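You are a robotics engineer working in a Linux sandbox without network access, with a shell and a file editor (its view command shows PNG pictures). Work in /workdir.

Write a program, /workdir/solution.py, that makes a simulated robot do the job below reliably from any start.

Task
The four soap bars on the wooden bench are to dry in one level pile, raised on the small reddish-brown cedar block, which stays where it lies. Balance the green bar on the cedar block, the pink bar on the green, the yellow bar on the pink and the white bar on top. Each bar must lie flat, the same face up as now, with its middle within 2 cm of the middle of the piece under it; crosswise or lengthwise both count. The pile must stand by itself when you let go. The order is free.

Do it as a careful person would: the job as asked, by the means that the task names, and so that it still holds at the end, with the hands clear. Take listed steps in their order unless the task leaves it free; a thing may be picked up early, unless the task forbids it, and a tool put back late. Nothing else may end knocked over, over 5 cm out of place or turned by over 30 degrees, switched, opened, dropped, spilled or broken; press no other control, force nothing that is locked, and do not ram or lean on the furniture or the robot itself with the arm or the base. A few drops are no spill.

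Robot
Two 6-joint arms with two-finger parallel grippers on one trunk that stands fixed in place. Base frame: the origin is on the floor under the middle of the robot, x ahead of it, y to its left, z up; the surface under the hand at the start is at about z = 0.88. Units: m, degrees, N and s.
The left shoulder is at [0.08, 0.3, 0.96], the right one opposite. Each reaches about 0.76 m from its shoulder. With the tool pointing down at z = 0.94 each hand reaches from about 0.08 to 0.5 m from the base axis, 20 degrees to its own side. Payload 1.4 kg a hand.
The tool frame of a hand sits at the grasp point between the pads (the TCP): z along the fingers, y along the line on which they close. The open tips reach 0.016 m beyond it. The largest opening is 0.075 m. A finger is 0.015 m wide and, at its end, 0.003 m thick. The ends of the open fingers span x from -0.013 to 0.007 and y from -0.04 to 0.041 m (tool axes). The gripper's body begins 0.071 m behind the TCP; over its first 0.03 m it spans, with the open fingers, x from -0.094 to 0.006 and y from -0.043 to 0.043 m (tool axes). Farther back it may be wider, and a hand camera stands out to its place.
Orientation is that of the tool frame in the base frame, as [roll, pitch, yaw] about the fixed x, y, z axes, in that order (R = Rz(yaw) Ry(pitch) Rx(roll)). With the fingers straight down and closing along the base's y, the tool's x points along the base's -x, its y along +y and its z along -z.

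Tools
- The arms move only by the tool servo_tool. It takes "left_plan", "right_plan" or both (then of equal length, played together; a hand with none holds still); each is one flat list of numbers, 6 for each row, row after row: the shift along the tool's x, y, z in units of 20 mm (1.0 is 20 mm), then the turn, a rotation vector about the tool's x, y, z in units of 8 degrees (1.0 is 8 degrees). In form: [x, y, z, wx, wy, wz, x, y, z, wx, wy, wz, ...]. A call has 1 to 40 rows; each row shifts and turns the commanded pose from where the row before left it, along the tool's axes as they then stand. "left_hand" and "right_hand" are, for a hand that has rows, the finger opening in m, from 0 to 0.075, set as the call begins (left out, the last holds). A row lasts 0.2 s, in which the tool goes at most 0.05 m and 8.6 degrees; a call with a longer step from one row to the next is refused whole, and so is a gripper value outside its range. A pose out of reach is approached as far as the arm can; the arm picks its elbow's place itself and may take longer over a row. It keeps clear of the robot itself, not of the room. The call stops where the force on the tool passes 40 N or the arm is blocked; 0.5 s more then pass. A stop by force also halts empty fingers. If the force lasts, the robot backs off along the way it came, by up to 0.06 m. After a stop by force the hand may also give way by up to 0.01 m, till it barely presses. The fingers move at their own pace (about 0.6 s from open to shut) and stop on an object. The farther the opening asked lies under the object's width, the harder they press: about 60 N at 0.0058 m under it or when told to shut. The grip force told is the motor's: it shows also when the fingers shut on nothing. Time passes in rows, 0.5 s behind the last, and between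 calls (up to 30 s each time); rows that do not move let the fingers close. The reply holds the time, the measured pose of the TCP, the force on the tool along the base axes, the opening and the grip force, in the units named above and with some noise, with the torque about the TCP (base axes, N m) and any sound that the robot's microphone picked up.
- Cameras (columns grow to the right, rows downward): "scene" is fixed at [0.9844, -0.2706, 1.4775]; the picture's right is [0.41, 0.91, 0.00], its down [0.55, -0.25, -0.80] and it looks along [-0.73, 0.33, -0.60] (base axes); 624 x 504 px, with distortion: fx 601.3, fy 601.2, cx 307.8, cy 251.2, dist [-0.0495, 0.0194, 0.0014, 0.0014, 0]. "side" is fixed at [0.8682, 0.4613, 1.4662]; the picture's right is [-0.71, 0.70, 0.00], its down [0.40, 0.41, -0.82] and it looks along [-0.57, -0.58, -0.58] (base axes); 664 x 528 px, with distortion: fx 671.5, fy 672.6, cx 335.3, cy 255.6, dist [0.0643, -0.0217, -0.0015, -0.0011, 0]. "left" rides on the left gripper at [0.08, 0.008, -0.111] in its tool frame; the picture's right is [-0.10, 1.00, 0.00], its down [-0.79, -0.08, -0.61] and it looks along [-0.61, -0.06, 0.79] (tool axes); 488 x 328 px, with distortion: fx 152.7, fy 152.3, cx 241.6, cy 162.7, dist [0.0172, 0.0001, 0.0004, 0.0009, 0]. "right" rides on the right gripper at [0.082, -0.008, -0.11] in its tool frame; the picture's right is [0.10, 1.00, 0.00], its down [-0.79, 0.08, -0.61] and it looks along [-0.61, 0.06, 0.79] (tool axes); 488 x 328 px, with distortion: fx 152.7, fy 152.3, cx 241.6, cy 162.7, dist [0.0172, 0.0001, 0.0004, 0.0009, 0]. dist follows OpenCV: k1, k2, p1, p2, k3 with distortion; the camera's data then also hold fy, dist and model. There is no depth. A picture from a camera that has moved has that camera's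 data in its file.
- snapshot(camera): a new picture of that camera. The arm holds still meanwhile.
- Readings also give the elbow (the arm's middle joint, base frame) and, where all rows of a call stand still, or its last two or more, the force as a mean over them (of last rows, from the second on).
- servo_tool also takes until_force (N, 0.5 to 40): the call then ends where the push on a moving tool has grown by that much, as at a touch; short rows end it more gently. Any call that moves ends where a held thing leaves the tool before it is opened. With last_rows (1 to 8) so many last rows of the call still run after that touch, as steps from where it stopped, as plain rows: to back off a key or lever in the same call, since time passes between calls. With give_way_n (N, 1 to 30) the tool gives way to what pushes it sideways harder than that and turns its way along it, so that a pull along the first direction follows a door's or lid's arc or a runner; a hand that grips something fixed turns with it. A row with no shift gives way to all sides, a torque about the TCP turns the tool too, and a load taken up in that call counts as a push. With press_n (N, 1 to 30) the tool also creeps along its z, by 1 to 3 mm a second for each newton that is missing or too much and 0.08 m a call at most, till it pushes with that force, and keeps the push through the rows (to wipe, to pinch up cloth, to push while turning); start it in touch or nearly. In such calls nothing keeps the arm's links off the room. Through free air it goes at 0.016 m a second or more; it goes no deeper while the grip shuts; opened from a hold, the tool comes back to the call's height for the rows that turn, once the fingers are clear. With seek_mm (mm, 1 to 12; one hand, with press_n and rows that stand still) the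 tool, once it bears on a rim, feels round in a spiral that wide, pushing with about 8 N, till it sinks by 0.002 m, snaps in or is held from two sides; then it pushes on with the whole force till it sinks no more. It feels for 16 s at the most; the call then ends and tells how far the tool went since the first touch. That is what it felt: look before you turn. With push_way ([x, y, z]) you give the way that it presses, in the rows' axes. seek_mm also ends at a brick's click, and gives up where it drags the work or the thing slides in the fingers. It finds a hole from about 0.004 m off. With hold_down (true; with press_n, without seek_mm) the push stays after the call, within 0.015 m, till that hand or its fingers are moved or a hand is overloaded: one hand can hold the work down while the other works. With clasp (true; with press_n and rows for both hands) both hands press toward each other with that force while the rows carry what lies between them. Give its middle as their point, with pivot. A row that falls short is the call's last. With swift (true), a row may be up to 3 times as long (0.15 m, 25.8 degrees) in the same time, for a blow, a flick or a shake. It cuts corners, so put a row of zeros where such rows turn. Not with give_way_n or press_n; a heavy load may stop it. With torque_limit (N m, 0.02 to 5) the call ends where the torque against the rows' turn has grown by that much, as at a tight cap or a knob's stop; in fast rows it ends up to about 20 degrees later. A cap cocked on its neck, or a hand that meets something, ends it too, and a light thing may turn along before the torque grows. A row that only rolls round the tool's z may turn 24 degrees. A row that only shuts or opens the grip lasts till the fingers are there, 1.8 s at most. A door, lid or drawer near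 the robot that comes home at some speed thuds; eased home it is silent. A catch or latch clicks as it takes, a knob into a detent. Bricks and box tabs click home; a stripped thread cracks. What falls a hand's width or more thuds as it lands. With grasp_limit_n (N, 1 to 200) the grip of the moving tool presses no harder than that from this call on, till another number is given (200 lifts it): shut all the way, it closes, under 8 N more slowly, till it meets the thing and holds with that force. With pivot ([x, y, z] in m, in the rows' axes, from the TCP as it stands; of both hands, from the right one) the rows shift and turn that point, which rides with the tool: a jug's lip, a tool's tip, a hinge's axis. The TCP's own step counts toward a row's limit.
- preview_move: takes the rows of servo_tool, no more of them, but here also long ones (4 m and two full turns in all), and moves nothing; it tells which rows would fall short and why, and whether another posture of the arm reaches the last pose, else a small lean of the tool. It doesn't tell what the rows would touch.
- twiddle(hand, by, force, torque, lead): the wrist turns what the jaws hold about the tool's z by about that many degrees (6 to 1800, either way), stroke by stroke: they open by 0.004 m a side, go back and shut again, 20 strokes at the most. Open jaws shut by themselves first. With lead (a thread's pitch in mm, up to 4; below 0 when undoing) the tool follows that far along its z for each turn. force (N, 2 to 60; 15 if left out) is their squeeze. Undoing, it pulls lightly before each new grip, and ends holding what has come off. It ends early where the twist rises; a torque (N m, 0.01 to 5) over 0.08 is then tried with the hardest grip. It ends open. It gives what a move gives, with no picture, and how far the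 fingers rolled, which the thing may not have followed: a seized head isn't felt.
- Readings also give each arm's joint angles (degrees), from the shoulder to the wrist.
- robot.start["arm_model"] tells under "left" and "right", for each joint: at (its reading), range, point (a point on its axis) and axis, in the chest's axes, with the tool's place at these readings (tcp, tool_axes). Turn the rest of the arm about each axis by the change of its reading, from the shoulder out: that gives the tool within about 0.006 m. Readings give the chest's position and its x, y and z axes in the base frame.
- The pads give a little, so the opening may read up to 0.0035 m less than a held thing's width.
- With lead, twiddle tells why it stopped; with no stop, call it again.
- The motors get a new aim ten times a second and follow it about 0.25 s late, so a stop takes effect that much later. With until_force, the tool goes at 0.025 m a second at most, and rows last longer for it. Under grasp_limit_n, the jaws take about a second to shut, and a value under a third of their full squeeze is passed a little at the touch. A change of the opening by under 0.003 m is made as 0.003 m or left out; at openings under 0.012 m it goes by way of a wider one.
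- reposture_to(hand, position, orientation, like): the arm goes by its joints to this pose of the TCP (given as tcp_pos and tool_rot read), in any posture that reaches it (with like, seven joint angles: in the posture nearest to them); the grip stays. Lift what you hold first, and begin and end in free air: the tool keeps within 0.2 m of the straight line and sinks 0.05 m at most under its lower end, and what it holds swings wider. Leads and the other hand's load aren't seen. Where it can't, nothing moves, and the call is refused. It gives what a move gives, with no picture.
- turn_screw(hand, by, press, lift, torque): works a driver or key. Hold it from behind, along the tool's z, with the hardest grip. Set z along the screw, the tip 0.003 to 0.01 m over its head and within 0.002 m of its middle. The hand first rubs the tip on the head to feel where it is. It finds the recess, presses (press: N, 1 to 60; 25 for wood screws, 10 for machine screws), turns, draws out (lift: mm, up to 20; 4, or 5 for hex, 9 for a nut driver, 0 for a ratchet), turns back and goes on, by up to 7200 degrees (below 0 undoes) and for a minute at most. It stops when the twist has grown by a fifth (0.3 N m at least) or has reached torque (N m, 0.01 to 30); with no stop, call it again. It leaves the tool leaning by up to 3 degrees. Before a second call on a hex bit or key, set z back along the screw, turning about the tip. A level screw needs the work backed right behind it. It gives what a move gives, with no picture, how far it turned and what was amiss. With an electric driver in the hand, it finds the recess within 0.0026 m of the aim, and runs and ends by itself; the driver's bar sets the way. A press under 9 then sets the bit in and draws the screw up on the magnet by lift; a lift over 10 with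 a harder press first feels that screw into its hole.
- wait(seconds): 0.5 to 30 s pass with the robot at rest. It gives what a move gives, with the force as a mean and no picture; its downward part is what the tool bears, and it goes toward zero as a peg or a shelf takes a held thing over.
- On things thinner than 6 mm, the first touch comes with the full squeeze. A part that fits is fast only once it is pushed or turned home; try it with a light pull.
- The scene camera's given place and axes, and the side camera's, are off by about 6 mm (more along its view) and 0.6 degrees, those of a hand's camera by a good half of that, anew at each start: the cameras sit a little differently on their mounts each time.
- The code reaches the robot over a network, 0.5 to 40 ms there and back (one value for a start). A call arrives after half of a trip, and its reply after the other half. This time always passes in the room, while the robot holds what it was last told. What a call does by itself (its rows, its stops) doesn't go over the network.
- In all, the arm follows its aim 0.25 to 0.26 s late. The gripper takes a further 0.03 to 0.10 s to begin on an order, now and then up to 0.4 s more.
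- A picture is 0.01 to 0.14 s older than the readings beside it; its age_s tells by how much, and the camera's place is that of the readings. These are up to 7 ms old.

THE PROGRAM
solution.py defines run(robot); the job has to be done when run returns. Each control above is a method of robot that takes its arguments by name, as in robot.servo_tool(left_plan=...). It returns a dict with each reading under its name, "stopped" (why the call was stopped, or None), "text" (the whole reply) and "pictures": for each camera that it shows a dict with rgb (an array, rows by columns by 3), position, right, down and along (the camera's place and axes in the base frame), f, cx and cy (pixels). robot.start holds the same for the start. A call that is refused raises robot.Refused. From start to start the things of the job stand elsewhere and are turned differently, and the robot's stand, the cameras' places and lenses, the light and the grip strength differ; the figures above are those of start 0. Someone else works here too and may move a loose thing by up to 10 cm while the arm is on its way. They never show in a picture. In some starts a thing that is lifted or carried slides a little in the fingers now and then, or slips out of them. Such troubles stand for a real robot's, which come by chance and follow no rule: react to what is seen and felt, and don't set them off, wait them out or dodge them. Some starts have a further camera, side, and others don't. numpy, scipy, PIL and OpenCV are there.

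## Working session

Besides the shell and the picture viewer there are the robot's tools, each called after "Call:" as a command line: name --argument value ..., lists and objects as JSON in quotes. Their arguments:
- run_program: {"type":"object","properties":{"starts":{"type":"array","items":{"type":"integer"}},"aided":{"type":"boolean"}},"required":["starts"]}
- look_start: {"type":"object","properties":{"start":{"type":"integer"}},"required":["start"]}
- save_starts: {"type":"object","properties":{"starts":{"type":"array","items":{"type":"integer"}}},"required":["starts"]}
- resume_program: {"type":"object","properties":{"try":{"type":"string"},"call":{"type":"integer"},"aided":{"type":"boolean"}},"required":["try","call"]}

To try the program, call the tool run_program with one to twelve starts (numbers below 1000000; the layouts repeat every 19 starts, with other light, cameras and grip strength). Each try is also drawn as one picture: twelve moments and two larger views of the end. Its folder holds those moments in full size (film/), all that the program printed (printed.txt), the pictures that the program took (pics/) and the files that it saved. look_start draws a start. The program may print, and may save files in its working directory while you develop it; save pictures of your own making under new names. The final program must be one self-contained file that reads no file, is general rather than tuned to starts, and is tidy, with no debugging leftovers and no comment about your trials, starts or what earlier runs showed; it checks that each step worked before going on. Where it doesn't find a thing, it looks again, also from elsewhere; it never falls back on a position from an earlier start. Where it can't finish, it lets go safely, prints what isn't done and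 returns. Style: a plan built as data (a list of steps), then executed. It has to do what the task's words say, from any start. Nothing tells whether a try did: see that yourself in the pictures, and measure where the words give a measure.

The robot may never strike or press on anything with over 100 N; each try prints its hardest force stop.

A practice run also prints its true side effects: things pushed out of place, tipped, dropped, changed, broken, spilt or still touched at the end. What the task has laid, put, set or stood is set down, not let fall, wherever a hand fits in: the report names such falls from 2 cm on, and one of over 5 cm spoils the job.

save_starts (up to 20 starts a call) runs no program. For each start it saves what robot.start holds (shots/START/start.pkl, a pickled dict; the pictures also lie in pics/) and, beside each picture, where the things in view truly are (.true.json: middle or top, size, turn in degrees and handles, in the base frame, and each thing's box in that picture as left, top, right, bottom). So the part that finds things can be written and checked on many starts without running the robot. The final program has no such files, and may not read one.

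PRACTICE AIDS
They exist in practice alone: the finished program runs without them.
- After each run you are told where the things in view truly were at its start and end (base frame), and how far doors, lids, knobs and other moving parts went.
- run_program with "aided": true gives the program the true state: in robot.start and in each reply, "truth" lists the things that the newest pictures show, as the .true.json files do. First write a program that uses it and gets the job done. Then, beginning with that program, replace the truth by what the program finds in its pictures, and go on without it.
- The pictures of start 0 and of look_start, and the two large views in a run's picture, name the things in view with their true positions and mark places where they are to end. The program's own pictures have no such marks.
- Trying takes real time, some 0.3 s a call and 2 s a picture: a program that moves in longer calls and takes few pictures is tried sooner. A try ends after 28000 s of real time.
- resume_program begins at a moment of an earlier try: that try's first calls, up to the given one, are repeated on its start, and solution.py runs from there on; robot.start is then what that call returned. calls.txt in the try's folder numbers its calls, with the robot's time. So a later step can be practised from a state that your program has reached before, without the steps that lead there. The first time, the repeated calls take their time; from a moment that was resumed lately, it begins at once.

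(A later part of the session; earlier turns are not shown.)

```bash
cd /workdir; cat src/b_see.py
```

```text
# ---------------------------------------------------------------- pictures

SEEN, FAIR, SURE = 0.3, 0.55, 0.78  # merits of a fit to a picture
# A bar has a stamp on one face; this is how it changes the logarithms of red, green and blue.
STAMPS = {"green": (0.3, 0.05, 0.17), "pink": (-0.08, 0, -0.075), "yellow": (-0.08, -0.06, 0.3),
          "white": (-0.095, -0.11, -0.135)}


def soft(value, width):
    return 0.5 + 0.5 * np.tanh(value / (2 * width))


def camera_pose(picture):
    axes = np.array([picture["right"], picture["down"], picture["along"]]).T
    return frame(Rotation.from_matrix(axes).as_matrix(), picture["position"])


class View:
    """One picture, with maps that tell how much each pixel looks like each piece."""

    def __init__(self, camera, picture):
        self.camera = camera
        self.focal = np.array([picture["f"], picture.get("fy", picture["f"])])
        self.centre = np.array([picture["cx"], picture["cy"]])
        self.lens = picture.get("dist", np.zeros(5))
        self.pose = self.told = camera_pose(picture)
        self.rgb = cv2.GaussianBlur(np.asarray(picture["rgb"], np.float32), (0, 0), 0.7)
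        self.size = np.array(self.rgb.shape[1::-1])
        self.robot = np.zeros(self.rgb.shape[:2], np.float32)

        logs = np.log(self.rgb + 6)
        red, blue = logs[..., 0] - logs[..., 1], logs[..., 2] - logs[..., 1]
        magenta, warm, light = 0.86 * red + 0.51 * blue, 0.51 * red - 0.86 * blue, logs.mean(2)
        wood = self.bench_pixels() & (np.abs(magenta) < 0.15) & (warm > 0.2) & (light > 3.8)
        if wood.sum() > 200:
            magenta, warm = magenta - np.median(magenta[wood]), warm - np.median(warm[wood]) + 0.43
        light = light - np.median(light[wood] if wood.sum() > 200 else light)
        self.tones = np.dstack([magenta, 0.7 * warm, 0.25 * light])
        lit, redness = soft(light + 1.7, 0.1), 0.86 * magenta + 0.51 * warm
        pinkness = magenta - 0.45 * warm
        self.likeness = {
            "green": soft(-magenta - 0.2, 0.04) * soft(-redness, 0.03) * lit,
            "yellow": soft(-magenta - 0.13, 0.03) * soft(redness - 0.02, 0.03) * soft(warm - 0.55, 0.06) * lit,
            "pink": soft(magenta - 0.16, 0.03) * soft(pinkness - 0.12, 0.03) * lit,
            "white": soft(0.28 - warm, 0.03) * soft(0.12 - np.abs(magenta), 0.02) * soft(light + 0.6, 0.08),
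            BLOCK: soft(magenta - 0.1, 0.02) * soft(0.2 - pinkness, 0.03) * lit,
            "wood": soft(0.12 - np.abs(magenta), 0.02) * soft(warm - 0.22, 0.03) * lit,
            "finger": soft(-0.6 - light, 0.1)}
        self.bright = soft(light - 0.2, 0.08)

    def bench_pixels(self):
        """Pixels that look at the bench before the robot."""
        columns, rows = np.meshgrid(*((np.arange(n) - c) / f for n, c, f in zip(self.size, self.centre, self.focal)))
        rays = np.dstack([columns, rows, np.ones_like(rows)]) @ self.told[:3, :3].T
        hits = self.told[:3, 3] + rays * ((BENCH - self.told[2, 3]) / np.minimum(rays[..., 2:], -1e-6))
        return (np.abs(hits[..., 0] - 0.55) < 0.18) & (np.abs(hits[..., 1]) < 0.45)

    def project(self, points):
        """Pixels of points, and whether they are in the picture."""
        seen = local(self.pose, points)
        flat = seen[..., :2] / np.maximum(seen[..., 2:], 1e-3)
        x, y = np.moveaxis(np.clip(flat, -4, 4), -1, 0)
        k1, k2, p1, p2, k3 = self.lens
        r2 = np.minimum(x * x + y * y, 4)
        gain = 1 + r2 * (k1 + r2 * (k2 + r2 * k3))
        pixels = np.stack([x * gain + 2 * p1 * x * y + p2 * (r2 + 2 * x * x),
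                           y * gain + 2 * p2 * x * y + p1 * (r2 + 2 * y * y)], -1) * self.focal + self.centre
        return pixels, (seen[..., 2] > 0.01) & ((pixels > 1) & (pixels < self.size - 2)).all(-1)

    @staticmethod
    def sample(image, pixels):
        return cv2.remap(image, pixels.astype(np.float32), None, cv2.INTER_LINEAR, borderMode=cv2.BORDER_REPLICATE)

    def mask_of(self, parts):
        """The pixels covered by convex parts, each given by points."""
        mask = np.zeros(self.rgb.shape[:2], np.uint8)
        for points in parts:
            if local(self.pose, points)[:, 2].min() > 0.005:
                cv2.fillConvexPoly(mask, cv2.convexHull(self.project(points)[0].round().astype(np.int32)), 1)
        return cv2.dilate(mask, np.ones((5, 5), np.uint8)).astype(np.float32)

    def sight_of(self, points, name, others):
        """Pixels of points on a piece, and which of them neither the robot nor another piece hides."""
        pixels, shown = self.project(points)
        shown &= self.sample(self.robot, pixels[None])[0] < 0.5
        eye = self.pose[:3, 3]
        length = norm(points - eye, axis=1, keepdims=True)
        rays = (points - eye) / length
        for other in others.keys() - {name}:
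            depths = rays @ (others[other][:3, 3] - eye)[:, None] + np.linspace(-0.045, 0.045, 13)
            on_rays = eye + rays[:, None] * np.minimum(depths, length - 0.004)[..., None]
            shown &= distance_to(other, others[other], on_rays).min(1) > length[:, 0] / self.focal[0]
        return pixels, shown

    def resolves(self, name, pose):
        """Whether a piece there is large enough in the picture to be told from other things."""
        return self.focal[0] * HALF[name][0] / norm(pose[:3, 3] - self.pose[:3, 3]) > 15

    def metres_per_pixel(self, points, normals, tangents):
        here, across, along = (self.project(points + 1e-4 * step)[0] for step in (0, normals, tangents))
        across, along = across - here, along - here
        width = np.abs(across[:, 0] * along[:, 1] - across[:, 1] * along[:, 0]) / (norm(along, axis=1) + 1e-12)
        return 1e-4 / np.maximum(width, 1e-3)

    def profiles(self, points, normals, scale, reach):
        """Pixels on lines across an outline, in half-pixel steps from inside to outside."""
        steps = np.arange(-reach - 3, reach + 3.1, 0.5)
        return (steps, *self.project(points[:, None] + normals[:, None] * (scale[:, None] * steps)[..., None]))


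def halfway(colours, steps, index):
    """Where each colour profile changes from inside to outside, near the given index."""
    window = colours[np.arange(len(index))[:, None], index[:, None] + np.arange(-4, 5)]
    inside, outside = window[:, :1], window[:, -1:]
    share = ((window - outside) * (inside - outside)).sum(2) / (((inside - outside) ** 2).sum(2) + 1e-6)
    return steps[index - 4] + 0.5 * (np.clip(share, 0, 1).sum(1) - 0.5)


class Outline:
    """A piece's expected outline in a view, and how far off it the real edge lies."""
    COUNT = 64

    def __init__(self, view, name, pose, others):
        self.view, self.name, self.mask = view, name, view.robot
        eye = view.pose[:3, 3]
        self.points, self.normals = self.rim(eye, name, pose)
        tangents = np.cross(self.normals, self.points - eye)
        self.scale = np.maximum(view.metres_per_pixel(self.points, self.normals, tangents), 0.001)
        pixels, self.open = view.sight_of(self.points, name, others)
        self.weight = np.minimum(1, norm(pixels - np.roll(pixels, 1, 0), axis=1) / 3)

    def rim(self, eye, name, pose):
        core, radius, axes = HALF[name] - ROUNDING[name], ROUNDING[name], pose[:3, :3]
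        distance = norm(pose[:3, 3] - eye)
        sight = (pose[:3, 3] - eye) / distance
        across = np.linalg.svd(sight[None])[2][1]
        angles = np.linspace(0, 2 * np.pi, 145)[:, None]
        normals = ring = np.cos(angles) * across + np.sin(angles) * np.cross(sight, across)
        for _ in range(6):
            sine = np.minimum((np.abs(normals @ axes) @ core + radius) / distance, 0.95)[:, None]
            normals = np.sqrt(1 - sine ** 2) * ring - sine * sight
        points = carry(pose, np.sign(normals @ axes) * core) + radius * normals
        rays = (points - eye) / norm(points - eye, axis=1, keepdims=True)
        arc = np.r_[0, np.cumsum(norm(np.diff(rays, axis=0), axis=1))]
        even = (np.arange(self.COUNT) + 0.5) / self.COUNT * arc[-1]
        both = np.stack([np.interp(even, arc, column) for column in np.c_[points, normals].T], 1)
        return both[:, :3], both[:, 3:] / norm(both[:, 3:], axis=1, keepdims=True)

    def search(self, reach):
        """Offsets of the edge in pixels, where the piece's colour ends, and which were found."""
        steps, pixels, inside = self.view.profiles(self.points, self.normals, self.scale, reach)
        total = np.cumsum(self.view.sample(self.view.likeness[self.name], pixels), 1)
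        drop = (2 * total[:, 6:-6] - total[:, :-12] - total[:, 12:]) / 6 * np.exp(-0.3 * (steps[6:-6] / reach) ** 2)
        rows, best = np.arange(len(drop)), drop.argmax(1)
        free = self.view.sample(self.mask, pixels)[rows, best + 6] < 0.5
        found = self.open & free & (drop[rows, best] > 0.25) & inside[rows, best] & inside[rows, best + 12]
        return steps[best + 6] + 0.25, found

    def refine(self):
        """The same to a fraction of a pixel, for an outline that nearly fits."""
        steps, pixels, inside = self.view.profiles(self.points, self.normals, self.scale, 2)
        like, tones = self.view.sample(self.view.likeness[self.name], pixels), self.view.sample(self.view.tones, pixels)
        contrast = norm(tones[:, 7:-5] - tones[:, 5:-7], axis=2)
        within = np.maximum(like[:, 2:-10], like[:, :-12])
        rows, best = np.arange(len(like)), (contrast * (0.15 + within) * (1.2 - like[:, 10:-2])).argmax(1)
        found = self.open & (contrast[rows, best] > 0.03) & (within[rows, best] > 0.3) & inside.all(1)
        return halfway(self.view.sample(self.view.rgb, pixels), steps, best + 6), found

    def measure(self, reach):
        return self.search(reach) if reach > 2 else self.refine()

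    def grade(self):
        """How much of the outline is in sight, and the share of that which fits."""
        offsets, found = self.refine()
        return self.open.mean(), (found & (np.abs(offsets) < 1.2)).sum() / max(1, self.open.sum())

    def sharpness(self):
        """The share of the outline that lies on an edge, above all one with the piece's colour inside."""
        inner, outer = (self.view.project(self.points + side * self.normals * self.scale[:, None])[0][None]
                        for side in (-1.3, 1.3))
        contrast = norm(self.view.sample(self.view.tones, inner) - self.view.sample(self.view.tones, outer), axis=2)
        within = self.view.sample(self.view.likeness[self.name], inner)
        return (np.minimum(1, contrast / 0.09) * (0.5 + 0.5 * within))[0, self.open].sum() / max(1, self.open.sum())

    def lever(self, pose):
        """Outward shift of the outline, in pixels, per small move of the given frame."""
        return np.c_[self.normals @ pose[:3, :3],
                     np.cross(self.points - pose[:3, 3], self.normals) @ pose[:3, :3]] / self.scale[:, None]

    def joint_lever(self, points, axes):
        return (np.cross(self.points[:, None] - points, self.normals[:, None]) * axes).sum(2) / self.scale[:, None]


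class FingerOutline(Outline):
    """The rims of the dark, open fingers, which show how the hand's camera sits."""

    def __init__(self, view, tool, opening):
        self.view, self.name, self.mask = view, "finger", np.zeros_like(view.robot)
        points, normals = [], []
        for side in (1, -1):
            rim = carry(tool, (FINGER_RIM + (0, opening / 2, 0)) * (1, side, 1))
            points.append((rim[1:] + rim[:-1]) / 2)
            normals.append(side * np.cross(np.diff(rim, axis=0), points[-1] - view.pose[:3, 3]))
        self.points, self.normals = np.vstack(points), np.vstack(normals)
        self.normals /= norm(self.normals, axis=1, keepdims=True)
        tangents = np.cross(self.normals, self.points - view.pose[:3, 3])
        self.scale = view.metres_per_pixel(self.points, self.normals, tangents)
        self.open, self.weight = view.project(self.points)[1], np.full(len(self.points), 3.0)

    def best_seat(self):
        """The shift of the camera that best lays the rims on dark edges, and the share that then lie on one."""
        shifts = 0.001 * box(np.arange(-12, 13), np.arange(-12, 13), np.arange(-14, 15, 2))
        points = self.points - (shifts @ self.view.pose[:3, :3].T)[:, None]
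        inner, outer = (self.view.sample(self.view.tones[..., 2], self.view.project(points + side * step)[0])
                        for step in [1.5 * self.normals * self.scale[:, None]] for side in (-1, 1))
        scores = np.clip((outer - inner) / 0.18, -0.5, 1).mean(1)
        best = (scores - 0.1 * (norm(shifts, axis=1) / 0.012) ** 2).argmax()
        return shifts[best], scores[best]


def robust_step(levers, offsets, weights, prior, moved, reach):
    """A least-squares step that discounts stray edges, and the information after it."""
    step = np.zeros(len(prior))
    for slack in (2, 2, 1, 1, 1):
        spread = np.maximum(0.8, slack * reach / 3)
        weight = weights / (1 + ((offsets - levers @ step) / spread) ** 2) ** 2 / (0.7 * np.sqrt(spread))
        information = prior + levers.T @ (levers * weight[:, None])
        step = np.linalg.solve(information, levers.T @ (weight * offsets) - prior @ moved)
    return step, information


BENCH_GRID = np.stack(np.meshgrid(np.arange(0.28, 0.78, 0.004), np.arange(-0.48, 0.48, 0.004), indexing="ij"), -1)
PAST_EDGE = 0.42  # beyond this x, what is not wood is a thing on the bench and not the floor


def cells(points):
    index = np.round((points[:, :2] - BENCH_GRID[0, 0]) / 0.004).astype(int)
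    return tuple(np.clip(index, 0, np.array(BENCH_GRID.shape[:2]) - 1).T)


def top_view(view, image, height, mask):
    """An image laid out over BENCH_GRID at a height, and where the view shows that."""
    pixels, inside = view.project(np.dstack([BENCH_GRID, np.full(BENCH_GRID.shape[:2], height)]))
    shown = (inside & (view.sample(mask, pixels) < 0.5)).astype(np.float32)
    return view.sample(image, pixels) * shown, shown


def colour_spots(view, name, height, count=4):
    """Places where a patch of about the piece's size has its colour."""
    emphasis = 0.5 + 0.5 * view.bright if name == "white" else 1
    likeness, _ = top_view(view, view.likeness[name] * emphasis, height, view.robot)
    radius = 0.004 * np.hypot(*np.mgrid[-18:19, -18:19])
    middle, ring = radius < 0.85 * HALF[name][1], np.abs(radius - HALF[name][0] - 0.022) < 0.008
    response = cv2.filter2D(likeness, -1, (middle / middle.sum() - 0.7 * ring / ring.sum()).astype(np.float32))
    response = cv2.GaussianBlur(response, (0, 0), 2)
    for _ in range(count):
        if response.max() > 0.2:
            spot = BENCH_GRID[np.unravel_index(response.argmax(), response.shape)]
            response[norm(BENCH_GRID - spot, axis=2) < 0.045] = 0
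            yield spot


def fit_piece(view, name, pose, others, spread):
    """Move a piece alone till its outline fits."""
    prior = np.diag(np.asarray(spread, float) ** -2)
    start = pose
    for reach in (12, 9, 6, 4, 3, 2, 2):
        outline = Outline(view, name, pose, others)
        offsets, found = outline.measure(reach)
        step, _ = robust_step(outline.lever(pose)[found], offsets[found], outline.weight[found],
                              prior, untwist(inv(start) @ pose), reach)
        pose = pose @ twist(step)
    return pose


def slid(view, name, pose, others):
    """The best fit that sliding and turning a piece on its support gives."""
    up = np.arange(3) == np.abs(pose[2, :3]).argmax()
    return fit_piece(view, name, pose, others, np.r_[np.where(up, 1e-5, 0.03), np.where(up, 1, 1e-4)])


def filling(view, name, pose, others):
    """How much of a piece's top face has the piece's colour; all of it if the face is hidden."""
    face = carry(pose, box(*(np.linspace(-0.7, 0.7, 5) * half for half in HALF[name][:2]), HALF[name][2:]))
    pixels, shown = view.sight_of(face, name, others)
    return view.sample(view.likeness[name], pixels[None])[0][shown].mean() if shown.sum() >= 8 else 1.0


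def merit(view, name, pose, others):
    """How well a pose explains the picture: the edges fit, and the colour fills it and ends there."""
    outline = Outline(view, name, pose, others)
    sight, fit = outline.grade()
    if sight < 0.45:
        return 0.0
    around = view.project((outline.points + outline.normals * 4 * outline.scale[:, None])[outline.open])[0]
    spill = view.sample(view.likeness[name], around[None]).mean() * (0.9 if name in BARS[:3] else 0.4)
    return fit * min(1, filling(view, name, pose, others) / 0.7) * (1 - spill) * (0.8 + 0.2 * sight)


def shows_stamp(view, bar, pose, others):
    """Whether a bar's top face is the stamped one; None if the view cannot tell."""
    across = (np.array([[-0.008], [0], [0.008]]) + (-0.001, 0, 0.001)).ravel()
    strips = carry(pose, box(np.linspace(-0.014, 0.014, 15), across, HALF[bar][2:]))
    pixels, shown = view.sight_of(strips, bar, others)
    if (not shown.all() or view.pose[2, 3] < top_of(bar, pose) + 0.05
            or view.metres_per_pixel(strips, pose[:3, 1], pose[:3, 0]).max() > 0.0025):
        return None
    stamp = np.array(STAMPS[bar])
    hue = stamp if bar == "white" else stamp - stamp.mean()
    strength = np.log(view.sample(view.rgb, pixels[None]) + 6) @ hue / (stamp @ hue)
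    left, middle, right = strength.reshape(-1, 3, 3).mean((0, 2))
    return middle - (left + right) / 2 > 0.2 if abs(left - right) < 1 else None


def stamp_up(record):
    """The verdict of each camera's views on that, or None.  Glare can hide a stamp, so two cameras must miss it."""
    sightings = sum(sum(votes) for votes in record.values() if np.mean(votes) >= 0.5)
    if sightings >= 2:
        return True
    return False if sightings == 0 and len(record) >= 2 else None


def possible(name, pose, others):
    """Whether a piece can rest there: in no other one, and square on the bench or borne by a piece."""
    middle, bottom = carry(pose, underside(name) * (0.85, 0.8, 0)), carry(pose, underside(name))
    if any(distance_to(other, place, middle).min() < 0 for other, place in others.items()):
        return False
    if np.abs(pose[2, :3]).max() > np.cos(5 * DEG) and lowest_of(name, pose) < BENCH + 0.004:
        return True
    return any(gap_to(other, place, bottom) < 0.006 for other, place in others.items())


def along_sight(view, name, pose):
    """A pose moved along the line of sight till the piece just touches the bench."""
    ray = pose[:3, 3] - view.pose[:3, 3]
    return shift(*ray * (BENCH - lowest_of(name, pose)) / min(ray[2], -0.02)) @ pose


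def leaning(view, name, pose, others):
    """The best fit near a pose of a piece that touches the bench but need not lie flat."""
    for _ in range(2):
        pose = along_sight(view, name, fit_piece(view, name, pose, others, (0.02, 0.02, 0.005, 0.3, 0.3, 0.4)))
    return pose


def candidates(view, name, others, handled):
    """Poses that fit patches of a piece's colour: flat on the bench or a piece, leaning or, once handled, standing."""
    def best_turn(pose):
        turned = (frame(rot_z(yaw * DEG) @ pose[:3, :3], pose[:3, 3]) for yaw in (0, 45, 90, 135))
        return max((slid(view, name, seed, others) for seed in turned), key=lambda fit: merit(view, name, fit, others))

    for other, place in others.items() if name in BARS else ():
        seed = lying(name, *place[:2, 3], 0, top_of(other, place))
        if filling(view, name, seed, {}) > 0.3:
            yield best_turn(seed)
    for x, y in colour_spots(view, name, BENCH + HALF[name][2]):
        flat = best_turn(lying(name, x, y, 0))
        yield flat
        if name == BLOCK or merit(view, name, flat, others) > SURE:
            continue
        if any(apart(flat, place) < 0.08 for place in others.values()):
            tipped = leaning(view, name, flat, others)
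            if 8 * DEG < slant_of(tipped) < 45 * DEG:
                yield tipped
        for stance in (rot_x(90 * DEG), rot_y(90 * DEG)) if handled else ():
            yield best_turn(along_sight(view, name, frame(stance, (x, y, BENCH + HALF[name][2]))))
```

```bash
cd /workdir; cat src/a_geom.py; cat src/e_arm.py
```

```text
"""Pile four soap bars on the cedar block.

The hand readings are off by some degrees, so one filter fits the pieces, the
cameras and the arms' joint offsets to the outlines that the cameras see.  A plan
is a list of moves, each taking one bar with one grip to one place; it is made
anew from the pictures whenever a move has ended otherwise than planned.
"""
import contextlib
import copy
import functools
import itertools
from dataclasses import dataclass, replace

import cv2
import numpy as np
from numpy.linalg import inv, norm
from scipy.spatial.transform import Rotation

BENCH = 0.88
BLOCK = "cedar"
BARS = ("green", "pink", "yellow", "white")
PIECES = (BLOCK,) + BARS
HALF = {name: np.array([0.040, 0.026, 0.013]) for name in BARS}
HALF[BLOCK] = np.array([0.030, 0.018, 0.008])
ROUNDING = {name: 0.003 if name == BLOCK else 0.010 for name in PIECES}
HANDS = {"left": 1, "right": -1}
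BAR_WIDTH, WIDE_OPEN = 2 * HALF[BARS[0]][1], 0.075
DEG = np.pi / 180


class Setback(Exception):
    """A step did not go as planned."""


class Slip(Setback):
    """A bar has left the fingers."""


# ---------------------------------------------------------------- geometry

def frame(rotation=np.eye(3), origin=(0, 0, 0)):
    pose = np.eye(4)
    pose[:3, :3], pose[:3, 3] = rotation, origin
    return pose


def shift(x=0.0, y=0.0, z=0.0):
    return frame(origin=(x, y, z))


def twist(step):
    return frame(Rotation.from_rotvec(step[3:]).as_matrix(), step[:3])


def untwist(pose):
    return np.r_[pose[:3, 3], Rotation.from_matrix(pose[:3, :3]).as_rotvec()]


def rot_x(angle):
    c, s = np.cos(angle), np.sin(angle)
    return np.array([[1, 0, 0], [0, c, -s], [0, s, c]])


def rot_y(angle):
    c, s = np.cos(angle), np.sin(angle)
    return np.array([[c, 0, s], [0, 1, 0], [-s, 0, c]])


def rot_z(angle):
    c, s = np.cos(angle), np.sin(angle)
    return np.array([[c, -s, 0], [s, c, 0], [0, 0, 1]])


def carry(pose, points):
    return points @ pose[:3, :3].T + pose[:3, 3]


def local(pose, points):
    return (points - pose[:3, 3]) @ pose[:3, :3]


def yaw_of(pose):
    return np.arctan2(pose[1, 0], pose[0, 0])


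def slant_of(pose):
    return np.arccos(min(1.0, abs(pose[2, 2])))


def apart(one, other):
    return norm(one[:2, 3] - other[:2, 3])


def lying(name, x, y, yaw, floor=BENCH):
    return frame(rot_z(yaw), (x, y, floor + HALF[name][2]))


def lowest_of(name, pose):
    return pose[2, 3] - np.abs(pose[2, :3]) @ (HALF[name] - ROUNDING[name]) - ROUNDING[name]


def top_of(name, pose):
    return pose[2, 3] + HALF[name][np.abs(pose[2, :3]).argmax()]


def on_bench(name, pose):
    return shift(z=BENCH - lowest_of(name, pose)) @ pose


def stands(pose):
    """Whether a piece is on an edge or an end."""
    return slant_of(pose) > 50 * DEG


def box(xs, ys, zs):
    return np.array(list(itertools.product(xs, ys, zs)), float)


def distance_to(name, pose, points):
    """Signed distance of points from a piece, which is a rounded box."""
    beyond = np.abs(local(pose, points)) - HALF[name] + ROUNDING[name]
    return norm(np.maximum(beyond, 0), axis=-1) + np.minimum(beyond.max(-1), 0) - ROUNDING[name]


def gap_to(name, pose, points):
    """The least distance of points from a piece and from the space under it."""
    lifted = np.c_[points[:, :2], np.maximum(points[:, 2], pose[2, 3])]
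    return distance_to(name, pose, lifted).min()


def corners(name, pose):
    return carry(pose, box(*np.outer(HALF[name], (-1, 1))))


def underside(name):
    """Points under a piece's outline, in its own frame."""
    x, y, z = HALF[name]
    points = box(np.linspace(-x, x, 7), np.linspace(-y, y, 5), (-z,))
    points[(np.abs(points) > HALF[name] - 1e-6).all(1), :2] *= 0.91
    return points


def rests_on(name, pose, other, other_pose):
    return (pose[2, 3] > top_of(other, other_pose)
            and gap_to(other, other_pose, carry(pose, underside(name))) < 0.006)


# ---------------------------------------------------------------- the arms

UPPER_ARM, FOREARM, WRIST_LINK = 0.264, 0.2522, 0.074
SHOULDER_OUT, ELBOW_STRAIGHT = 0.02, 13.76 * DEG
WRIST_IN_TOOL = np.array([-0.044, 0, -0.1663])
JOINT_LOW = np.array([-100, -60, 26, -82, -75, -112]) * DEG
JOINT_HIGH = np.array([100, 112, 150, 82, 75, 112]) * DEG
# Cuts across a finger: z, x from, x to, thickness.
FINGER = ((0.016, -0.008, 0.006, 0.003), (0.008, -0.014, 0.007, 0.004),
          (-0.003, -0.021, 0.007, 0.005), (-0.015, -0.029, 0.007, 0.008),
          (-0.027, -0.035, 0.007, 0.013), (-0.041, -0.045, 0.007, 0.019),
          (-0.055, -0.055, 0.007, 0.026))
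PALM = box(np.linspace(-0.094, 0.007, 5), np.linspace(-0.07, 0.07, 7), (-0.055, -0.085))
RACKS = box((-0.094, -0.065), (-0.095, 0.095), (-0.06, -0.08))
CAMERA = box((-0.013, 0.013), (-0.02, 0, 0.02), (-0.013, 0, 0.013)) @ rot_y(38 * DEG) + (0.087, 0, -0.12)
STALK = box(np.linspace(0, 0.07, 5), (-0.012, 0.012), (-0.11, -0.13))
HOUSING = box((-0.08, -0.044, -0.008), (-0.035, 0, 0.035), (-0.11, -0.14, -0.17, -0.2))
# The rim of a finger as the hand's camera sees it, y counted from the pad.
FINGER_RIM = 0.001 * np.array([(-13, 0, 10), (-9, 0, 13.5), (-5, 0, 16), (0, 0, 16.5), (6, 1, 15), (6, 2.3, 12),
                               (6, 3.5, 7), (6, 4.5, -1), (6, 5.8, -8), (6, 7.8, -15)])


def arm_base(hand):
    return np.array([0.06, 0.3 * HANDS[hand], 0.96])


def chain(hand, q):
    """The tool's pose, and a point on each joint's axis with that axis."""
    swing = rot_z(q[0])
    pitched = swing @ rot_y(q[1] + q[2] + q[3])
    tool = pitched @ rot_x(q[4]) @ rot_z(q[5])
    shoulder = arm_base(hand) + SHOULDER_OUT * swing[:, 0]
    elbow = shoulder + UPPER_ARM * swing @ rot_y(q[1])[:, 2]
    bend = elbow + FOREARM * swing @ rot_y(q[1] + q[2] - ELBOW_STRAIGHT)[:, 2]
    wrist = bend + WRIST_LINK * pitched[:, 2]
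    points = np.array([arm_base(hand), shoulder, elbow, bend, wrist, wrist])
    axes = np.array([swing[:, 2], *[swing[:, 1]] * 3, pitched[:, 0], tool[:, 2]])
    return frame(tool, wrist - tool @ WRIST_IN_TOOL), points, axes


def forward(hand, q):
    return chain(hand, q)[0]


def inverse(hand, tool):
    """Joint angles for a tool pose; beyond reach the elbow comes out straight."""
    wrist = carry(tool, WRIST_IN_TOOL) - arm_base(hand)
    swing = np.arctan2(wrist[1], wrist[0])
    axes = rot_z(-swing) @ tool[:3, :3]
    pitch = np.arctan2(axes[0, 2], axes[2, 2]) % (2 * np.pi)
    out = np.hypot(wrist[0], wrist[1]) - SHOULDER_OUT - WRIST_LINK * np.sin(pitch)
    up = wrist[2] - WRIST_LINK * np.cos(pitch)
    cosine = (out ** 2 + up ** 2 - UPPER_ARM ** 2 - FOREARM ** 2) / (2 * UPPER_ARM * FOREARM)
    bend = np.arccos(min(1.0, max(-1.0, cosine)))
    shoulder = np.arctan2(out, up) - np.arctan2(FOREARM * np.sin(bend), UPPER_ARM + FOREARM * np.cos(bend))
    elbow = bend + ELBOW_STRAIGHT
    return np.array([swing, shoulder, elbow, pitch - shoulder - elbow,
                     np.arcsin(-axes[1, 2]), np.arctan2(axes[1, 0], axes[1, 1])])


def raised(hand, q, height):
    """The posture in which the shoulder alone has lifted the tool by about that height."""
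    tool, points, _ = chain(hand, q)
    return q - np.eye(6)[1] * height / norm(tool[:2, 3] - points[1, :2])


def finger_points(opening, side):
    return np.vstack([box(np.linspace(x0, x1, 3), side * (opening / 2 + np.array([0, thick])), (z,))
                      for z, x0, x1, thick in FINGER])


@functools.lru_cache(maxsize=None)
def hand_points(opening):
    return np.vstack([finger_points(opening, 1), finger_points(opening, -1), PALM, RACKS, CAMERA, STALK, HOUSING])


def pointing(yaw, tilt, lean=0.0):
    """Tool axes: down, the tips swung forward by tilt and sideways by lean."""
    return rot_z(yaw) @ rot_x(lean) @ rot_y(np.pi - tilt)


# ---------------------------------------------------------------- moving

ROW_SHIFT, ROW_TURN, MOST_ROWS = 0.02, 8 * DEG, 40
# How far friction keeps each joint behind its aim, and over how long a move that builds up.
JOINT_PLAY = np.array([0.15, 0.7, 0.35, 0.25, 0.25, 0.3]) * DEG
PLAY_TRAVEL = np.array([0.2, 0.1, 3, 3, 0.5, 0.5]) * DEG
PLAY_FADING = np.array([0.8, 1, 0.4, 0.4, 0.8, 0.8])
LIMIT_SLACK = np.array([5, 5, 4, 3, 5, 4]) * DEG


class Arm:
    """Takes one arm to true postures, in spite of its offsets, its sag and its joints' friction."""

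    def __init__(self, robot, world, hand):
        self.robot, self.world, self.hand = robot, world, hand
        self.aim = world.joints[hand]
        self.sag, self.play = np.zeros(6), JOINT_PLAY.copy()
        self.way = np.zeros(6)  # toward which side each joint was last driven, from -1 to 1
        self.opening = WIDE_OPEN

    def reachable(self, q):
        offsets = self.world.offsets[self.hand]
        return np.clip(q - offsets, JOINT_LOW - LIMIT_SLACK, JOINT_HIGH + LIMIT_SLACK) + offsets

    def posture_for(self, tool):
        return self.reachable(inverse(self.hand, tool))

    def serve(self, rows, **options):
        """Play rows, and raise a setback if the call was refused or stopped."""
        plan = [float(value) for row in rows for value in row]
        try:
            reply = self.robot.servo_tool(**{self.hand + "_plan": plan, self.hand + "_hand": self.opening}, **options)
        except self.robot.Refused as refusal:
            self.aim = self.world.joints[self.hand]
            raise Setback(f"a move of the {self.hand} arm was refused ({refusal})")
        self.world.read(reply)
        if reply["stopped"] or "out of reach" in reply["text"]:
            self.aim, self.way = self.world.joints[self.hand], np.zeros(6)
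        self.check_load()
        if reply["stopped"]:
            raise Setback(f"the {self.hand} arm was {reply['stopped']}")

    def check_load(self):
        """Raise a setback if the jaws no longer stand at the width of the bar that they should hold."""
        bar = self.world.held
        if self.world.holder == self.hand and self.opening == 0 and self.world.widths[self.hand] < BAR_WIDTH - 0.008:
            self.world.lose(bar)
            raise Slip(f"the {bar} bar has slipped out")

    def follow(self, path, pace, learn=True):
        """Go through postures, at most pace metres a row, each joint led by what friction holds back."""
        start = here = self.world.joints[self.hand]
        before, self.way, rows = self.way, self.way * PLAY_FADING, []
        for posture in path:
            target = self.reachable(posture) - self.world.offsets[self.hand]
            self.way, here = np.clip(self.way + (target - here) / PLAY_TRAVEL, -1, 1), target
            aim = np.clip(target + self.sag + self.way * self.play, JOINT_LOW - LIMIT_SLACK, JOINT_HIGH + LIMIT_SLACK)
            whole = untwist(inv(forward(self.hand, self.aim)) @ forward(self.hand, aim))
            count = 1 + int(max(norm(whole[:3]) / pace, norm(whole[3:]) / (6 * DEG)))
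            tools = [forward(self.hand, q) for q in np.linspace(self.aim, aim, count + 1)]
            rows += [untwist(inv(one) @ other) / np.repeat((ROW_SHIFT, ROW_TURN), 3)
                     for one, other in zip(tools, tools[1:])]
            self.aim = aim
        rows.append(np.zeros(6))
        for part in np.array_split(rows, 1 + (len(rows) - 1) // MOST_ROWS):
            self.serve(part)
        if learn:
            self.learn(here - start, before)

    def learn(self, asked, before):
        """Adapt the sag, and the shoulder's play, to how far the joints have stayed behind their aims."""
        behind = self.aim - self.world.joints[self.hand] - self.sag - self.way * self.play
        behind = 0.7 * np.clip(behind, -1.5 * DEG, 1.5 * DEG)
        if self.way[1] * before[1] < -0.9 and np.abs(asked).max() < 10 * DEG:
            play = np.clip(self.play[1] + 0.5 * self.way[1] * behind[1], 0.3 * JOINT_PLAY[1], 2 * JOINT_PLAY[1])
            behind[1] -= self.way[1] * (play - self.play[1])
            self.play[1] = play
        self.sag += behind

    def above(self, posture):
        """How much higher the tool is than in a posture."""
        return self.world.tool(self.hand)[2, 3] - forward(self.hand, posture)[2, 3]

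    def aside(self, posture):
        """How far the tool is from the line down to a posture, a degree counting as a millimetre."""
        on_line = forward(self.hand, raised(self.hand, posture, self.above(posture)))
        error = untwist(inv(self.world.tool(self.hand)) @ on_line)
        return max(norm(error[:3]), 0.001 * norm(error[3:]) / DEG)

    def approach(self, posture, height, free=True):
        """Go to a height over a near posture; free tells that nothing will be touched there."""
        self.follow([raised(self.hand, posture, height)], 0.008, learn=free)

    def rise(self, height):
        self.follow([raised(self.hand, self.world.posture(self.hand), height)], 0.012)

    def set_jaws(self, opening, **options):
        self.opening = opening
        self.serve(np.zeros((5, 6)), **options)

    def headroom(self, posture):
        """By how much a posture must be raised for hand and load to pass over everything."""
        body = hand_points(WIDE_OPEN)
        if self.world.holder == self.hand:
            body = np.vstack([body, carry(self.world.places[self.world.held], underside(self.world.held))])
        clutter = cv2.dilate(self.world.clutter(), np.ones((7, 7)))
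        height = 0.0
        for _ in range(4):
            points = carry(forward(self.hand, raised(self.hand, posture, height)), body)
            floor = BENCH + np.where((clutter[cells(points)] > 0) & (points[:, 0] > PAST_EDGE), 0.055, 0.04)
            for name, pose in self.world.resting().items():
                level = np.c_[points[:, :2], np.full(len(points), pose[2, 3])]
                near = distance_to(name, pose, level) < 0.03
                floor[near] = np.maximum(floor[near], corners(name, pose)[:, 2].max() + 0.016)
            height += max(0.0, (floor - points[:, 2]).max())
        return min(height, 0.2)

    def travel(self, goal):
        """Go to a posture, or over it if it is low, passing over what lies on the way."""
        start, goal = self.world.posture(self.hand), self.reachable(goal)
        pace = 0.022 if self.world.holder == self.hand else 0.03
        tools = np.array([forward(self.hand, q)[:3, 3] for q in np.linspace(start, goal, 9)])
        length = norm(np.diff(tools, axis=0), axis=1).sum()
        count = 1 + int(max(length / (0.7 * pace), np.abs(goal - start).max() / (5 * DEG)))
        line = np.linspace(start, goal, count + 1)
        needed = np.array([self.headroom(q) for q in line])
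        steps = np.abs(np.arange(count + 1) - np.arange(count + 1)[:, None])
        heights = (needed - 0.7 * pace * np.maximum(steps - 1, 0)).max(1)
        if heights[0] > 0.006:
            self.rise(heights[0])
        self.follow([raised(self.hand, q, height) for q, height in zip(line[1:], heights[1:])], pace)
```

```bash
cd /workdir; ls runs | tail -30; ls runs/029_start936482 runs/029_start936482/pics | head -80; cat runs/029_start936482/printed.txt; cat t_mc.py; cat rp.py; cat src/z_debug.py
```

```text
025_start113
025_start114
025_start115
025_start116
025_start117
025_start118
026_start139057
026_start271828
026_start350912
026_start48211
026_start560783
026_start615004
026_start77345
026_start824466
026_start903377
026_start992641
027_start903377
028_start903377
029_start190744
029_start2001
029_start243119
029_start31416
029_start407219
029_start505050
029_start58830
029_start662151
029_start714003
029_start777001
029_start88260
029_start936482
runs/029_start936482:
calls.txt
film
film.png
pics
printed.txt
solution.py

runs/029_start936482/pics:
000_left.json
000_left.png
000_right.json
000_right.png
000_scene.json
000_scene.png
000_side.json
000_side.png
006_scene.json
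006_scene.png
007_side.json
007_side.png
010_left.json
010_left.png
014_right.json
014_right.png
018_scene.json
018_scene.png
019_side.json
019_side.png
022_left.json
022_left.png
023_scene.json
023_scene.png
024_side.json
024_side.png
026_left.json
026_left.png
028_left.json
028_left.png
031_left.json
031_left.png
033_left.json
033_left.png
036_left.json
036_left.png
037_scene.json
037_scene.png
038_side.json
038_side.png
040_left.json
040_left.png
042_left.json
042_left.png
046_left.json
046_left.png
047_scene.json
047_scene.png
048_side.json
048_side.png
053_right.json
053_right.png
054_scene.json
054_scene.png
055_side.json
055_side.png
057_right.json
057_right.png
059_right.json
059_right.png
062_right.json
062_right.png
064_right.json
064_right.png
071_scene.json
071_scene.png
072_side.json
072_side.png
075_right.json
075_right.png
076_scene.json
Setback: the fingers did not shut on the white bar.
Setback: the white bar does not lie as planned.
Not in place on the pile: white.
"""planner completeness with a bar fallen beside the pile: t_mc.py N SEED"""
import sys,json,pickle,time,final as S,numpy as np,cv2
from final import *
from multiprocessing import Pool
def truth(s):
    t=json.load(open(f'shots/{s%19}/pics/000_scene.true.json'))['things']
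    t=[o for o in t if o['name'] in('soap bar','cedar block')]
    return {n:frame(rot_z(o['yaw']*DEG),o['centre']) for n,o in zip(['green','cedar','pink','yellow','white'],t)}
def world(s):
    d=pickle.load(open(f'shots/{s}/start.pkl','rb'));T=truth(s);w=World(d)
    for n in PIECES: w.places[n]=T[n];w.forget(n,[.001,.001,2e-4,.003,.003,.01]);w.merits[n]=1
    for c in('scene','side'):
        v=View(c,d['pictures'][c]);w.absorb(v,list(PIECES));w.note_wood(v)
    w.places=dict(T);return w,T
def show(st):
    g=st.grip
    return '%s%s%s'%(st.bar[0],st.hand[0].upper(),'^' if st.onto else '>'+st.action[:2])
def boxgap(n,p,o,q):
    pts=carry(p,box(np.linspace(-1,1,21),np.linspace(-1,1,15),(0,))*HALF[n]);b=np.abs(local(q,pts)[:,:2])-HALF[o][:2]
    return (norm(np.maximum(b,0),axis=1)+np.minimum(b.max(1),0)).min()
def case(i):
    rng=np.random.default_rng(abs(i));s=i%19;w,T=world(s)
    if i<0:
        w,T=world(3);T.update(green=lying('green',.501,.06,-170*DEG,.896),pink=lying('pink',.501,.053,-175*DEG,.922),yellow=lying('yellow',.533,-.009,177*DEG));w.places=dict(T);return w,T,'yellow',2,0
    k=rng.integers(0,4);yaw=yaw_of(T['cedar'])
    for b in BARS[:k]: T[b]=pile_goal(b,T,yaw+rng.integers(2)*np.pi/2)
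    bar=BARS[k];want=rng.uniform(0,.025)
    for _ in range(20000):
        a=rng.uniform(-1.9,1.9)+np.pi;r=rng.uniform(.04,.12);x,y=T['cedar'][:2,3]+r*np.array([np.cos(a),np.sin(a)])
        p=lying(bar,x,y,rng.normal(0,.7))
        g=[boxgap(bar,p,o,T[o]) for o in PIECES[:min(k,1)+1]]
        if abs(min(g)-want)<.002 and min(g)>=0 and x>.36 and all(boxgap(bar,p,o,T[o])>0 for o in BARS[k+1:]): break
    T[bar]=p;w.places=dict(T);return w,T,bar,k,want
def one(i):
    w,T,bar,k,gap=case(i);t0=time.process_time();p=make_plan(w,[])
    ok=bool(p) and p[-1].bar=='white' and p[-1].action=='pile'
    return i,ok,k,gap,time.process_time()-t0,' '.join(map(show,p)),T,bar
def draw(T,bar,txt):
    im=np.full((200,200,3),60,np.uint8);c=T['cedar'][:2,3]
    col=dict(cedar=(40,70,150),green=(60,160,60),pink=(180,130,240),yellow=(40,210,230),white=(240,240,240))
    for n in sorted(T,key=lambda n:T[n][2,3]):
        P=corners(n,T[n])[[0,2,6,4],:2]-c;px=np.c_[100-P[:,1]*650,100-P[:,0]*650].round().astype(np.int32)
        cv2.fillConvexPoly(im,px,col[n]);cv2.polylines(im,[px],True,(0,0,0))
    cv2.putText(im,txt,(2,12),0,.4,(255,255,0));cv2.rectangle(im,(0,0),(199,199),(0,0,0));return im
if __name__=='__main__':
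    cv2.setNumThreads(1)
    ids=[-1]+list(range(int(sys.argv[2]),int(sys.argv[2])+int(sys.argv[1]))) if len(sys.argv)==3 else list(map(int,sys.argv[2:]))
    def safe(i): return i
    with Pool(2) as p: R=p.map(one,ids,1)
    bad=[r for r in R if not r[1]]
    print(len(R),'cases, unsolved',len(bad),[r[0] for r in bad],'max time %.0f'%max(r[4] for r in R));print(R[0][:6])
    pickle.dump(R,open('mc.pkl','wb'))
    I=[draw(r[6],r[7],'%d k%d x%.2f'%(r[0],r[2],r[6]['cedar'][0,3])) for r in bad[:32]]
    if I:
        while len(I)%8: I.append(I[0]*0)
        cv2.imwrite('m.png',np.vstack([np.hstack(I[i:i+8]) for i in range(0,len(I),8)]))
"""offline replay: rp.py RUN... ; helpers load(run), replay(run, hook)"""
import pickle,sys,cv2,numpy as np,importlib,os
def load(run):
    start,calls=pickle.load(open(run+'/rec.pkl','rb'));ops=pickle.load(open(run+'/ops.pkl','rb'))
    return start,calls,ops
def pic(p):
    p=dict(p)
    if p['rgb'].ndim<3: p['rgb']=cv2.imdecode(p['rgb'],1)
    return p
def pictures(start,calls):
    for c in ('scene','side'):
        if c in start['pictures']: yield c,start['pictures'][c]
    for n,k,r in calls:
        if n=='snapshot': yield k['camera'],r['pictures'][k['camera']]
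def replay(S,run,skip=(),upto=10**9):
    start,calls,ops=load(run);w=S.World(start);ps=pictures(start,calls);i=0
    for n,a in ops:
        if n=='read': w.read(calls[a][2])
        elif n=='see':
            c,p=next(ps);i+=1
            if i>upto: return
            if c not in skip: yield i,w,S.View(c,pic(p))
        elif n=='detach':
            if w.held: w.detach(*a)
        elif n=='attach':
            if a[0] in w.places: w.attach(*a)
            else: print('  cannot attach',a[0],'at view',i);return
        else: getattr(w,n)(*a)
def overlay(S,world,view,crop=True):
    im=cv2.resize(np.clip(view.rgb,0,255).astype(np.uint8)[...,::-1],None,fx=2,fy=2,interpolation=cv2.INTER_CUBIC)
    for n in world.places:
        o,_=world.outline(view,n);px,ins=view.project(o.points);off,found=o.refine()
        for p,i,op,f,d in zip(px,ins,o.open,found,off):
            if i: cv2.circle(im,tuple(int(round(v*2+.5)) for v in p),1,(0,255,0) if f and abs(d)<1.2 else (0,0,255) if op else (255,128,0),-1)
    return fitim(im)
def fitim(im):
    return np.ascontiguousarray(im[100:460,230:750] if im.shape[0]==656 else cv2.resize(im,(520,360),interpolation=cv2.INTER_AREA))


# ---------------------------------------------------------------- DEV ONLY
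import pickle, traceback, time
np.set_printoptions(precision=1, suppress=True, linewidth=220)
_log = []
FAKE, NOSIDE = "", 0
def say(*a):
    _log.append(" ".join(map(str, a)))
_rec = {"calls": [], "views": 0, "world": None}
class Spy:
    def __init__(self, robot):
        self.r, self.start, self.Refused = robot, robot.start, robot.Refused
    def __getattr__(self, name):
        def call(**k):
            r = getattr(self.r, name)(**k)
            _rec["calls"].append((name, k, r))
            if name != "snapshot": _rec["last"] = r
            if r.get("stopped"): say("STOP", r["stopped"])
            extra = [l for l in r["text"].splitlines() if not l.startswith(("left", "right", "chest", "time"))]
            if extra and name != "snapshot": say("TEXT", str(extra)[:300])
            return r
        return call
def _overlay(world, view):
    im = cv2.resize(np.clip(view.rgb, 0, 255).astype(np.uint8)[..., ::-1], None, fx=2, fy=2, interpolation=cv2.INTER_CUBIC)
    names = list(world.places) + (["finger"] if view.camera in HANDS and world.widths[view.camera] > .06 else [])
    for n in names:
        o, _ = world.outline(view, n)
        px, ins = view.project(o.points); off, found = o.refine()
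        for p, i, op, f, d in zip(px, ins, o.open, found, off):
            if i: cv2.circle(im, tuple(int(round(v * 2 + .5)) for v in p), 1, (0, 255, 0) if f and abs(d) < 1.2 else (0, 0, 255) if op else (255, 128, 0), -1)
    cv2.imwrite("v%03d_%s.jpg" % (_rec["views"], view.camera), im, [cv2.IMWRITE_JPEG_QUALITY, 85])
_see = World.see
def see(self, view):
    before = {h: self.tool(h) for h in HANDS}; old = self.poses()
    m = _see(self, view); _rec["views"] += 1
    s = "  see v%03d %s t=%.0f " % (_rec["views"], view.camera, _rec.get("last", {"time": 0})["time"]) + " ".join("%s%.2f" % (n[0], v) for n, v in m.items())
    if view.camera in HANDS:
        s += " dtool %s" % ((self.tool(view.camera) - before[view.camera])[:3, 3] * 1e3)
    for n in PIECES:
        if n not in self.places: s += " NO-" + n
        elif n not in old or n != self.held and norm(old[n][:3, 3] - self.pose(n)[:3, 3]) > .006: s += " NEW-%s%s" % (n, self.pose(n)[:3, 3] * 1e3)
    if self.held:
        p = self.pose(self.held); s += " held %s slant %.1f inhand %s" % (p[:3, 3] * 1e3, slant_of(p) / DEG, self.places[self.held][:3, 3] * 1e3)
    s += " faces " + " ".join(n[0] + {None: "?", True: "+", False: "-"}[stamp_up(self.faces.get(n, {}))] for n in BARS)
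    say(s); _overlay(self, view)
    return m
World.see = see
_ops, _depth = [], [0]
def _op(name):
    f = getattr(World, name)
    def g(self, *a):
        if not _depth[0]: _ops.append((name, len(_rec["calls"]) - 1 if name == "read" else None if name == "see" else a))
        _depth[0] += 1
        try: return f(self, *a)
        finally: _depth[0] -= 1
    setattr(World, name, g)
for _n in ("__init__", "read", "see", "attach", "detach", "loosen", "lose", "doubt", "note_fixtures"): _op(_n)
_follow = Arm.follow
def follow(self, path, pace, learn=True):
    t0 = self.world.tool(self.hand)
    _follow(self, path, pace, learn)
    t = self.world.tool(self.hand); r = _rec["last"]
    say("  go %s n=%d by %s err %s qerr %s F %s" % (self.hand[0], len(path), (forward(self.hand, path[-1]) - t0)[:3, 3] * 1e3, (t - forward(self.hand, path[-1]))[:3, 3] * 1e3,
        np.round((self.world.posture(self.hand) - path[-1]) / DEG * 100).astype(int), np.array(r[self.hand + "_wrist_force"])))
Arm.follow = follow
_jaws = Arm.set_jaws
def jaws(self, opening, **k):
    _jaws(self, opening, **k); say("  jaws", opening, "->", self.world.widths[self.hand], _rec["last"][self.hand + "_grasp_force"])
Arm.set_jaws = jaws
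def _wrap(name):
    f = getattr(Worker, name)
    def g(self, *a):
        say("#%d" % len(_rec["calls"]), name.upper(), *[(x.bar, x.hand, tuple(vars(x.grip).values())[:6], x.onto) if isinstance(x, Step) else x for x in a])
        try:
            return f(self, *a)
        except Setback as e:
            say("SETBACK", e); raise
        finally:
            if name in ("put", "get_ready"):
                w = self.world
                say("  state", *["%s%s/%.0f" % (n[0], p[:3, 3] * 1e3, yaw_of(p) / DEG) for n, p in w.poses().items()])
                say("  calib", *["%s off %s mount %s play %s" % (h[0], w.offsets[h] / DEG, w.mounts[h][:3, 3] * 1e3, self.arms[h].play / DEG * 10) for h in HANDS])
    setattr(Worker, name, g)
for _n in ("get_ready", "hover_to_take", "put", "free_hands", "look_from", "survey", "take", "lay_down"): _wrap(_n)
_make = make_plan
def make_plan(world, failed):
    p = _make(world, failed); say("PLAN", *["%s%s%d%s" % (s.bar[0], s.hand[0].upper(), s.grip.tilt, "^" if s.onto else ">" + s.action[0]) for s in p]); return p
_rng = np.random.default_rng()
def _fake_move(worker, name):
    w = worker.world; true = w.places[name]
    for _ in range(200):
        d, a = _rng.uniform(.012, .1), _rng.uniform(0, 7)
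        p = shift(d * np.cos(a), d * np.sin(a)) @ true @ frame(rot_z(_rng.uniform(-.4, .4)))
        if .4 < p[0, 3] < .59 and all(gap_to(o, q, carry(p, underside(name))) > .02 for o, q in w.places.items() if o != name):
            yield p, d
_hover = Worker.hover_to_take
def hover(self, step):
    if step.onto and _rec.get("move") in (step.bar, BLOCK):
        name = _rec.pop("move"); true = self.world.places[name]
        for p, d in _fake_move(self, name):
            new = Planner(self.world, ROOMY).to_pile(step.bar, {**self.world.poses(), name: p})
            if new:
                self.world.places[name] = p; say("FAKE MOVE", name, round(d * 1e3)); print("fake move", name, round(d * 1e3))
                for k, v in vars(new).items(): object.__setattr__(step, k, v)
                break
    _hover(self, step)
Worker.hover_to_take = hover
_follow2 = Arm.follow
def follow2(self, path, pace, learn=True):
    if self.world.held and _rec.get("drop") == self.world.held and len(path) > 3:
        _rec.pop("drop"); k = max(1, len(path) - int(_rng.integers(0, 6))); _follow2(self, path[:k], pace, learn)
        say("FAKE DROP"); print("fake drop", self.world.held, self.world.pose(self.world.held)[:3, 3] * 1e3)
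        self.set_jaws(0.075); self.set_jaws(0.0)
    _follow2(self, path, pace, learn)
Arm.follow = follow2
_hput = Worker.hover_to_put
def hput(self, step):
    goal = _hput(self, step)
    if step.onto and _rec.get("off") == step.bar:
        _rec.pop("off"); a = _rng.uniform(0, 7); d = _rng.uniform(.012, .022); print("fake offset", step.bar, round(d * 1e3)); say("FAKE OFFSET")
        goal = shift(d * np.cos(a), d * np.sin(a)) @ goal
        self.arms[step.hand].approach(self.posture_to_put(step, goal), 0.01)
    return goal
Worker.hover_to_put = hput
_run = run
def run(robot):
    if "move" in FAKE: _rec["move"] = str(_rng.choice(PIECES + ("white", BLOCK)))
    if "drop" in FAKE: _rec["drop"] = str(_rng.choice(BARS[1:]))
    if "off" in FAKE: _rec["off"] = str(_rng.choice(BARS))
    if "resume" in FAKE:
        pics = {c: robot.snapshot(camera=c)["pictures"][c] for c in FIXED_CAMERAS}; robot.start["pictures"] = pics
        import zlib, base64
        def ready(self):
            vars(self.world).update(pickle.loads(zlib.decompress(base64.b85decode(_STATE)))); self.world.read(robot.start)
            self.parked = set(HANDS); self.step = 0
        Worker.get_ready = ready
    if "seed" in FAKE:
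        robot.start["pictures"] = {c: robot.snapshot(camera=c)["pictures"][c] for c in FIXED_CAMERAS}
        _ready = Worker.get_ready
        def ready(self):
            w = self.world
            for n, p in dict(cedar=lying("cedar", .501, .052, 179 * DEG), green=lying("green", .501, .06, -170 * DEG, .896), pink=lying("pink", .501, .053, -175 * DEG, .922)).items():
                w.places[n], w.merits[n], w.faces[n] = p, 1.0, {}; w.forget(n, (.001, .001, 2e-4, .003, .003, .01))
            _ready(self)
        Worker.get_ready = ready
    if NOSIDE: robot.start["pictures"].pop("side", None)
    try:
        _run(Spy(robot))
    except Exception:
        say(traceback.format_exc()); print(traceback.format_exc()[-700:])
    open("log.txt", "w").write("\n".join(_log) + "\n")
    for _, _, r in _rec["calls"]:
        for p in r.get("pictures", {}).values(): p["rgb"] = cv2.imencode(".png", p["rgb"])[1]
    pickle.dump((robot.start, _rec["calls"]), open("rec.pkl", "wb")); pickle.dump(_ops[1:], open("ops.pkl", "wb"))
```

```bash
cd /workdir; cat runs/029_start936482/calls.txt | cut -c1-220 | sed -n 1,30p; cat runs/029_start936482/pics/010_left.json; python -c "
import cv2,numpy as np
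d='runs/029_start936482/pics/'
I=[cv2.resize(cv2.imread(d+f),(624,500)) for f in ('000_scene.png','000_side.png','006_scene.png','007_side.png','010_left.png','014_right.png')]
cv2.imwrite('m.png',np.vstack([np.hstack(I[:3]),np.hstack(I[3:])]))"
```

```text
1 3.0 s servo_tool
2 5.4 s servo_tool
3 7.1 s servo_tool
4 9.7 s servo_tool
5 9.7 s snapshot
6 9.9 s snapshot
7 15.0 s servo_tool
8 15.0 s snapshot
9 19.8 s servo_tool
10 24.4 s servo_tool
11 24.4 s snapshot
12 25.7 s servo_tool
13 30.3 s servo_tool
14 30.3 s snapshot
15 30.5 s snapshot
16 38.5 s servo_tool
17 38.5 s snapshot
18 38.7 s snapshot
19 39.0 s snapshot
20 41.0 s servo_tool
21 41.0 s snapshot
22 42.9 s servo_tool
23 42.9 s snapshot
24 45.4 s servo_tool
25 45.4 s snapshot
26 47.3 s servo_tool
27 47.3 s snapshot
28 48.4 s servo_tool
29 50.0 s servo_tool
30 50.0 s snapshot
{"position": [0.3284, 0.1919, 1.1032], "right": [0.5043, 0.8632, 0.0238], "down": [0.5179, -0.3244, 0.7916], "along": [0.691, -0.3868, -0.6106], "f": 152.7, "cx": 241.6, "cy": 162.7, "fy": 152.3, "dist": [0.0172, 0.0001, 0.0004, 0.0009, 0], "model": "radial", "age_s": 0.022}
```

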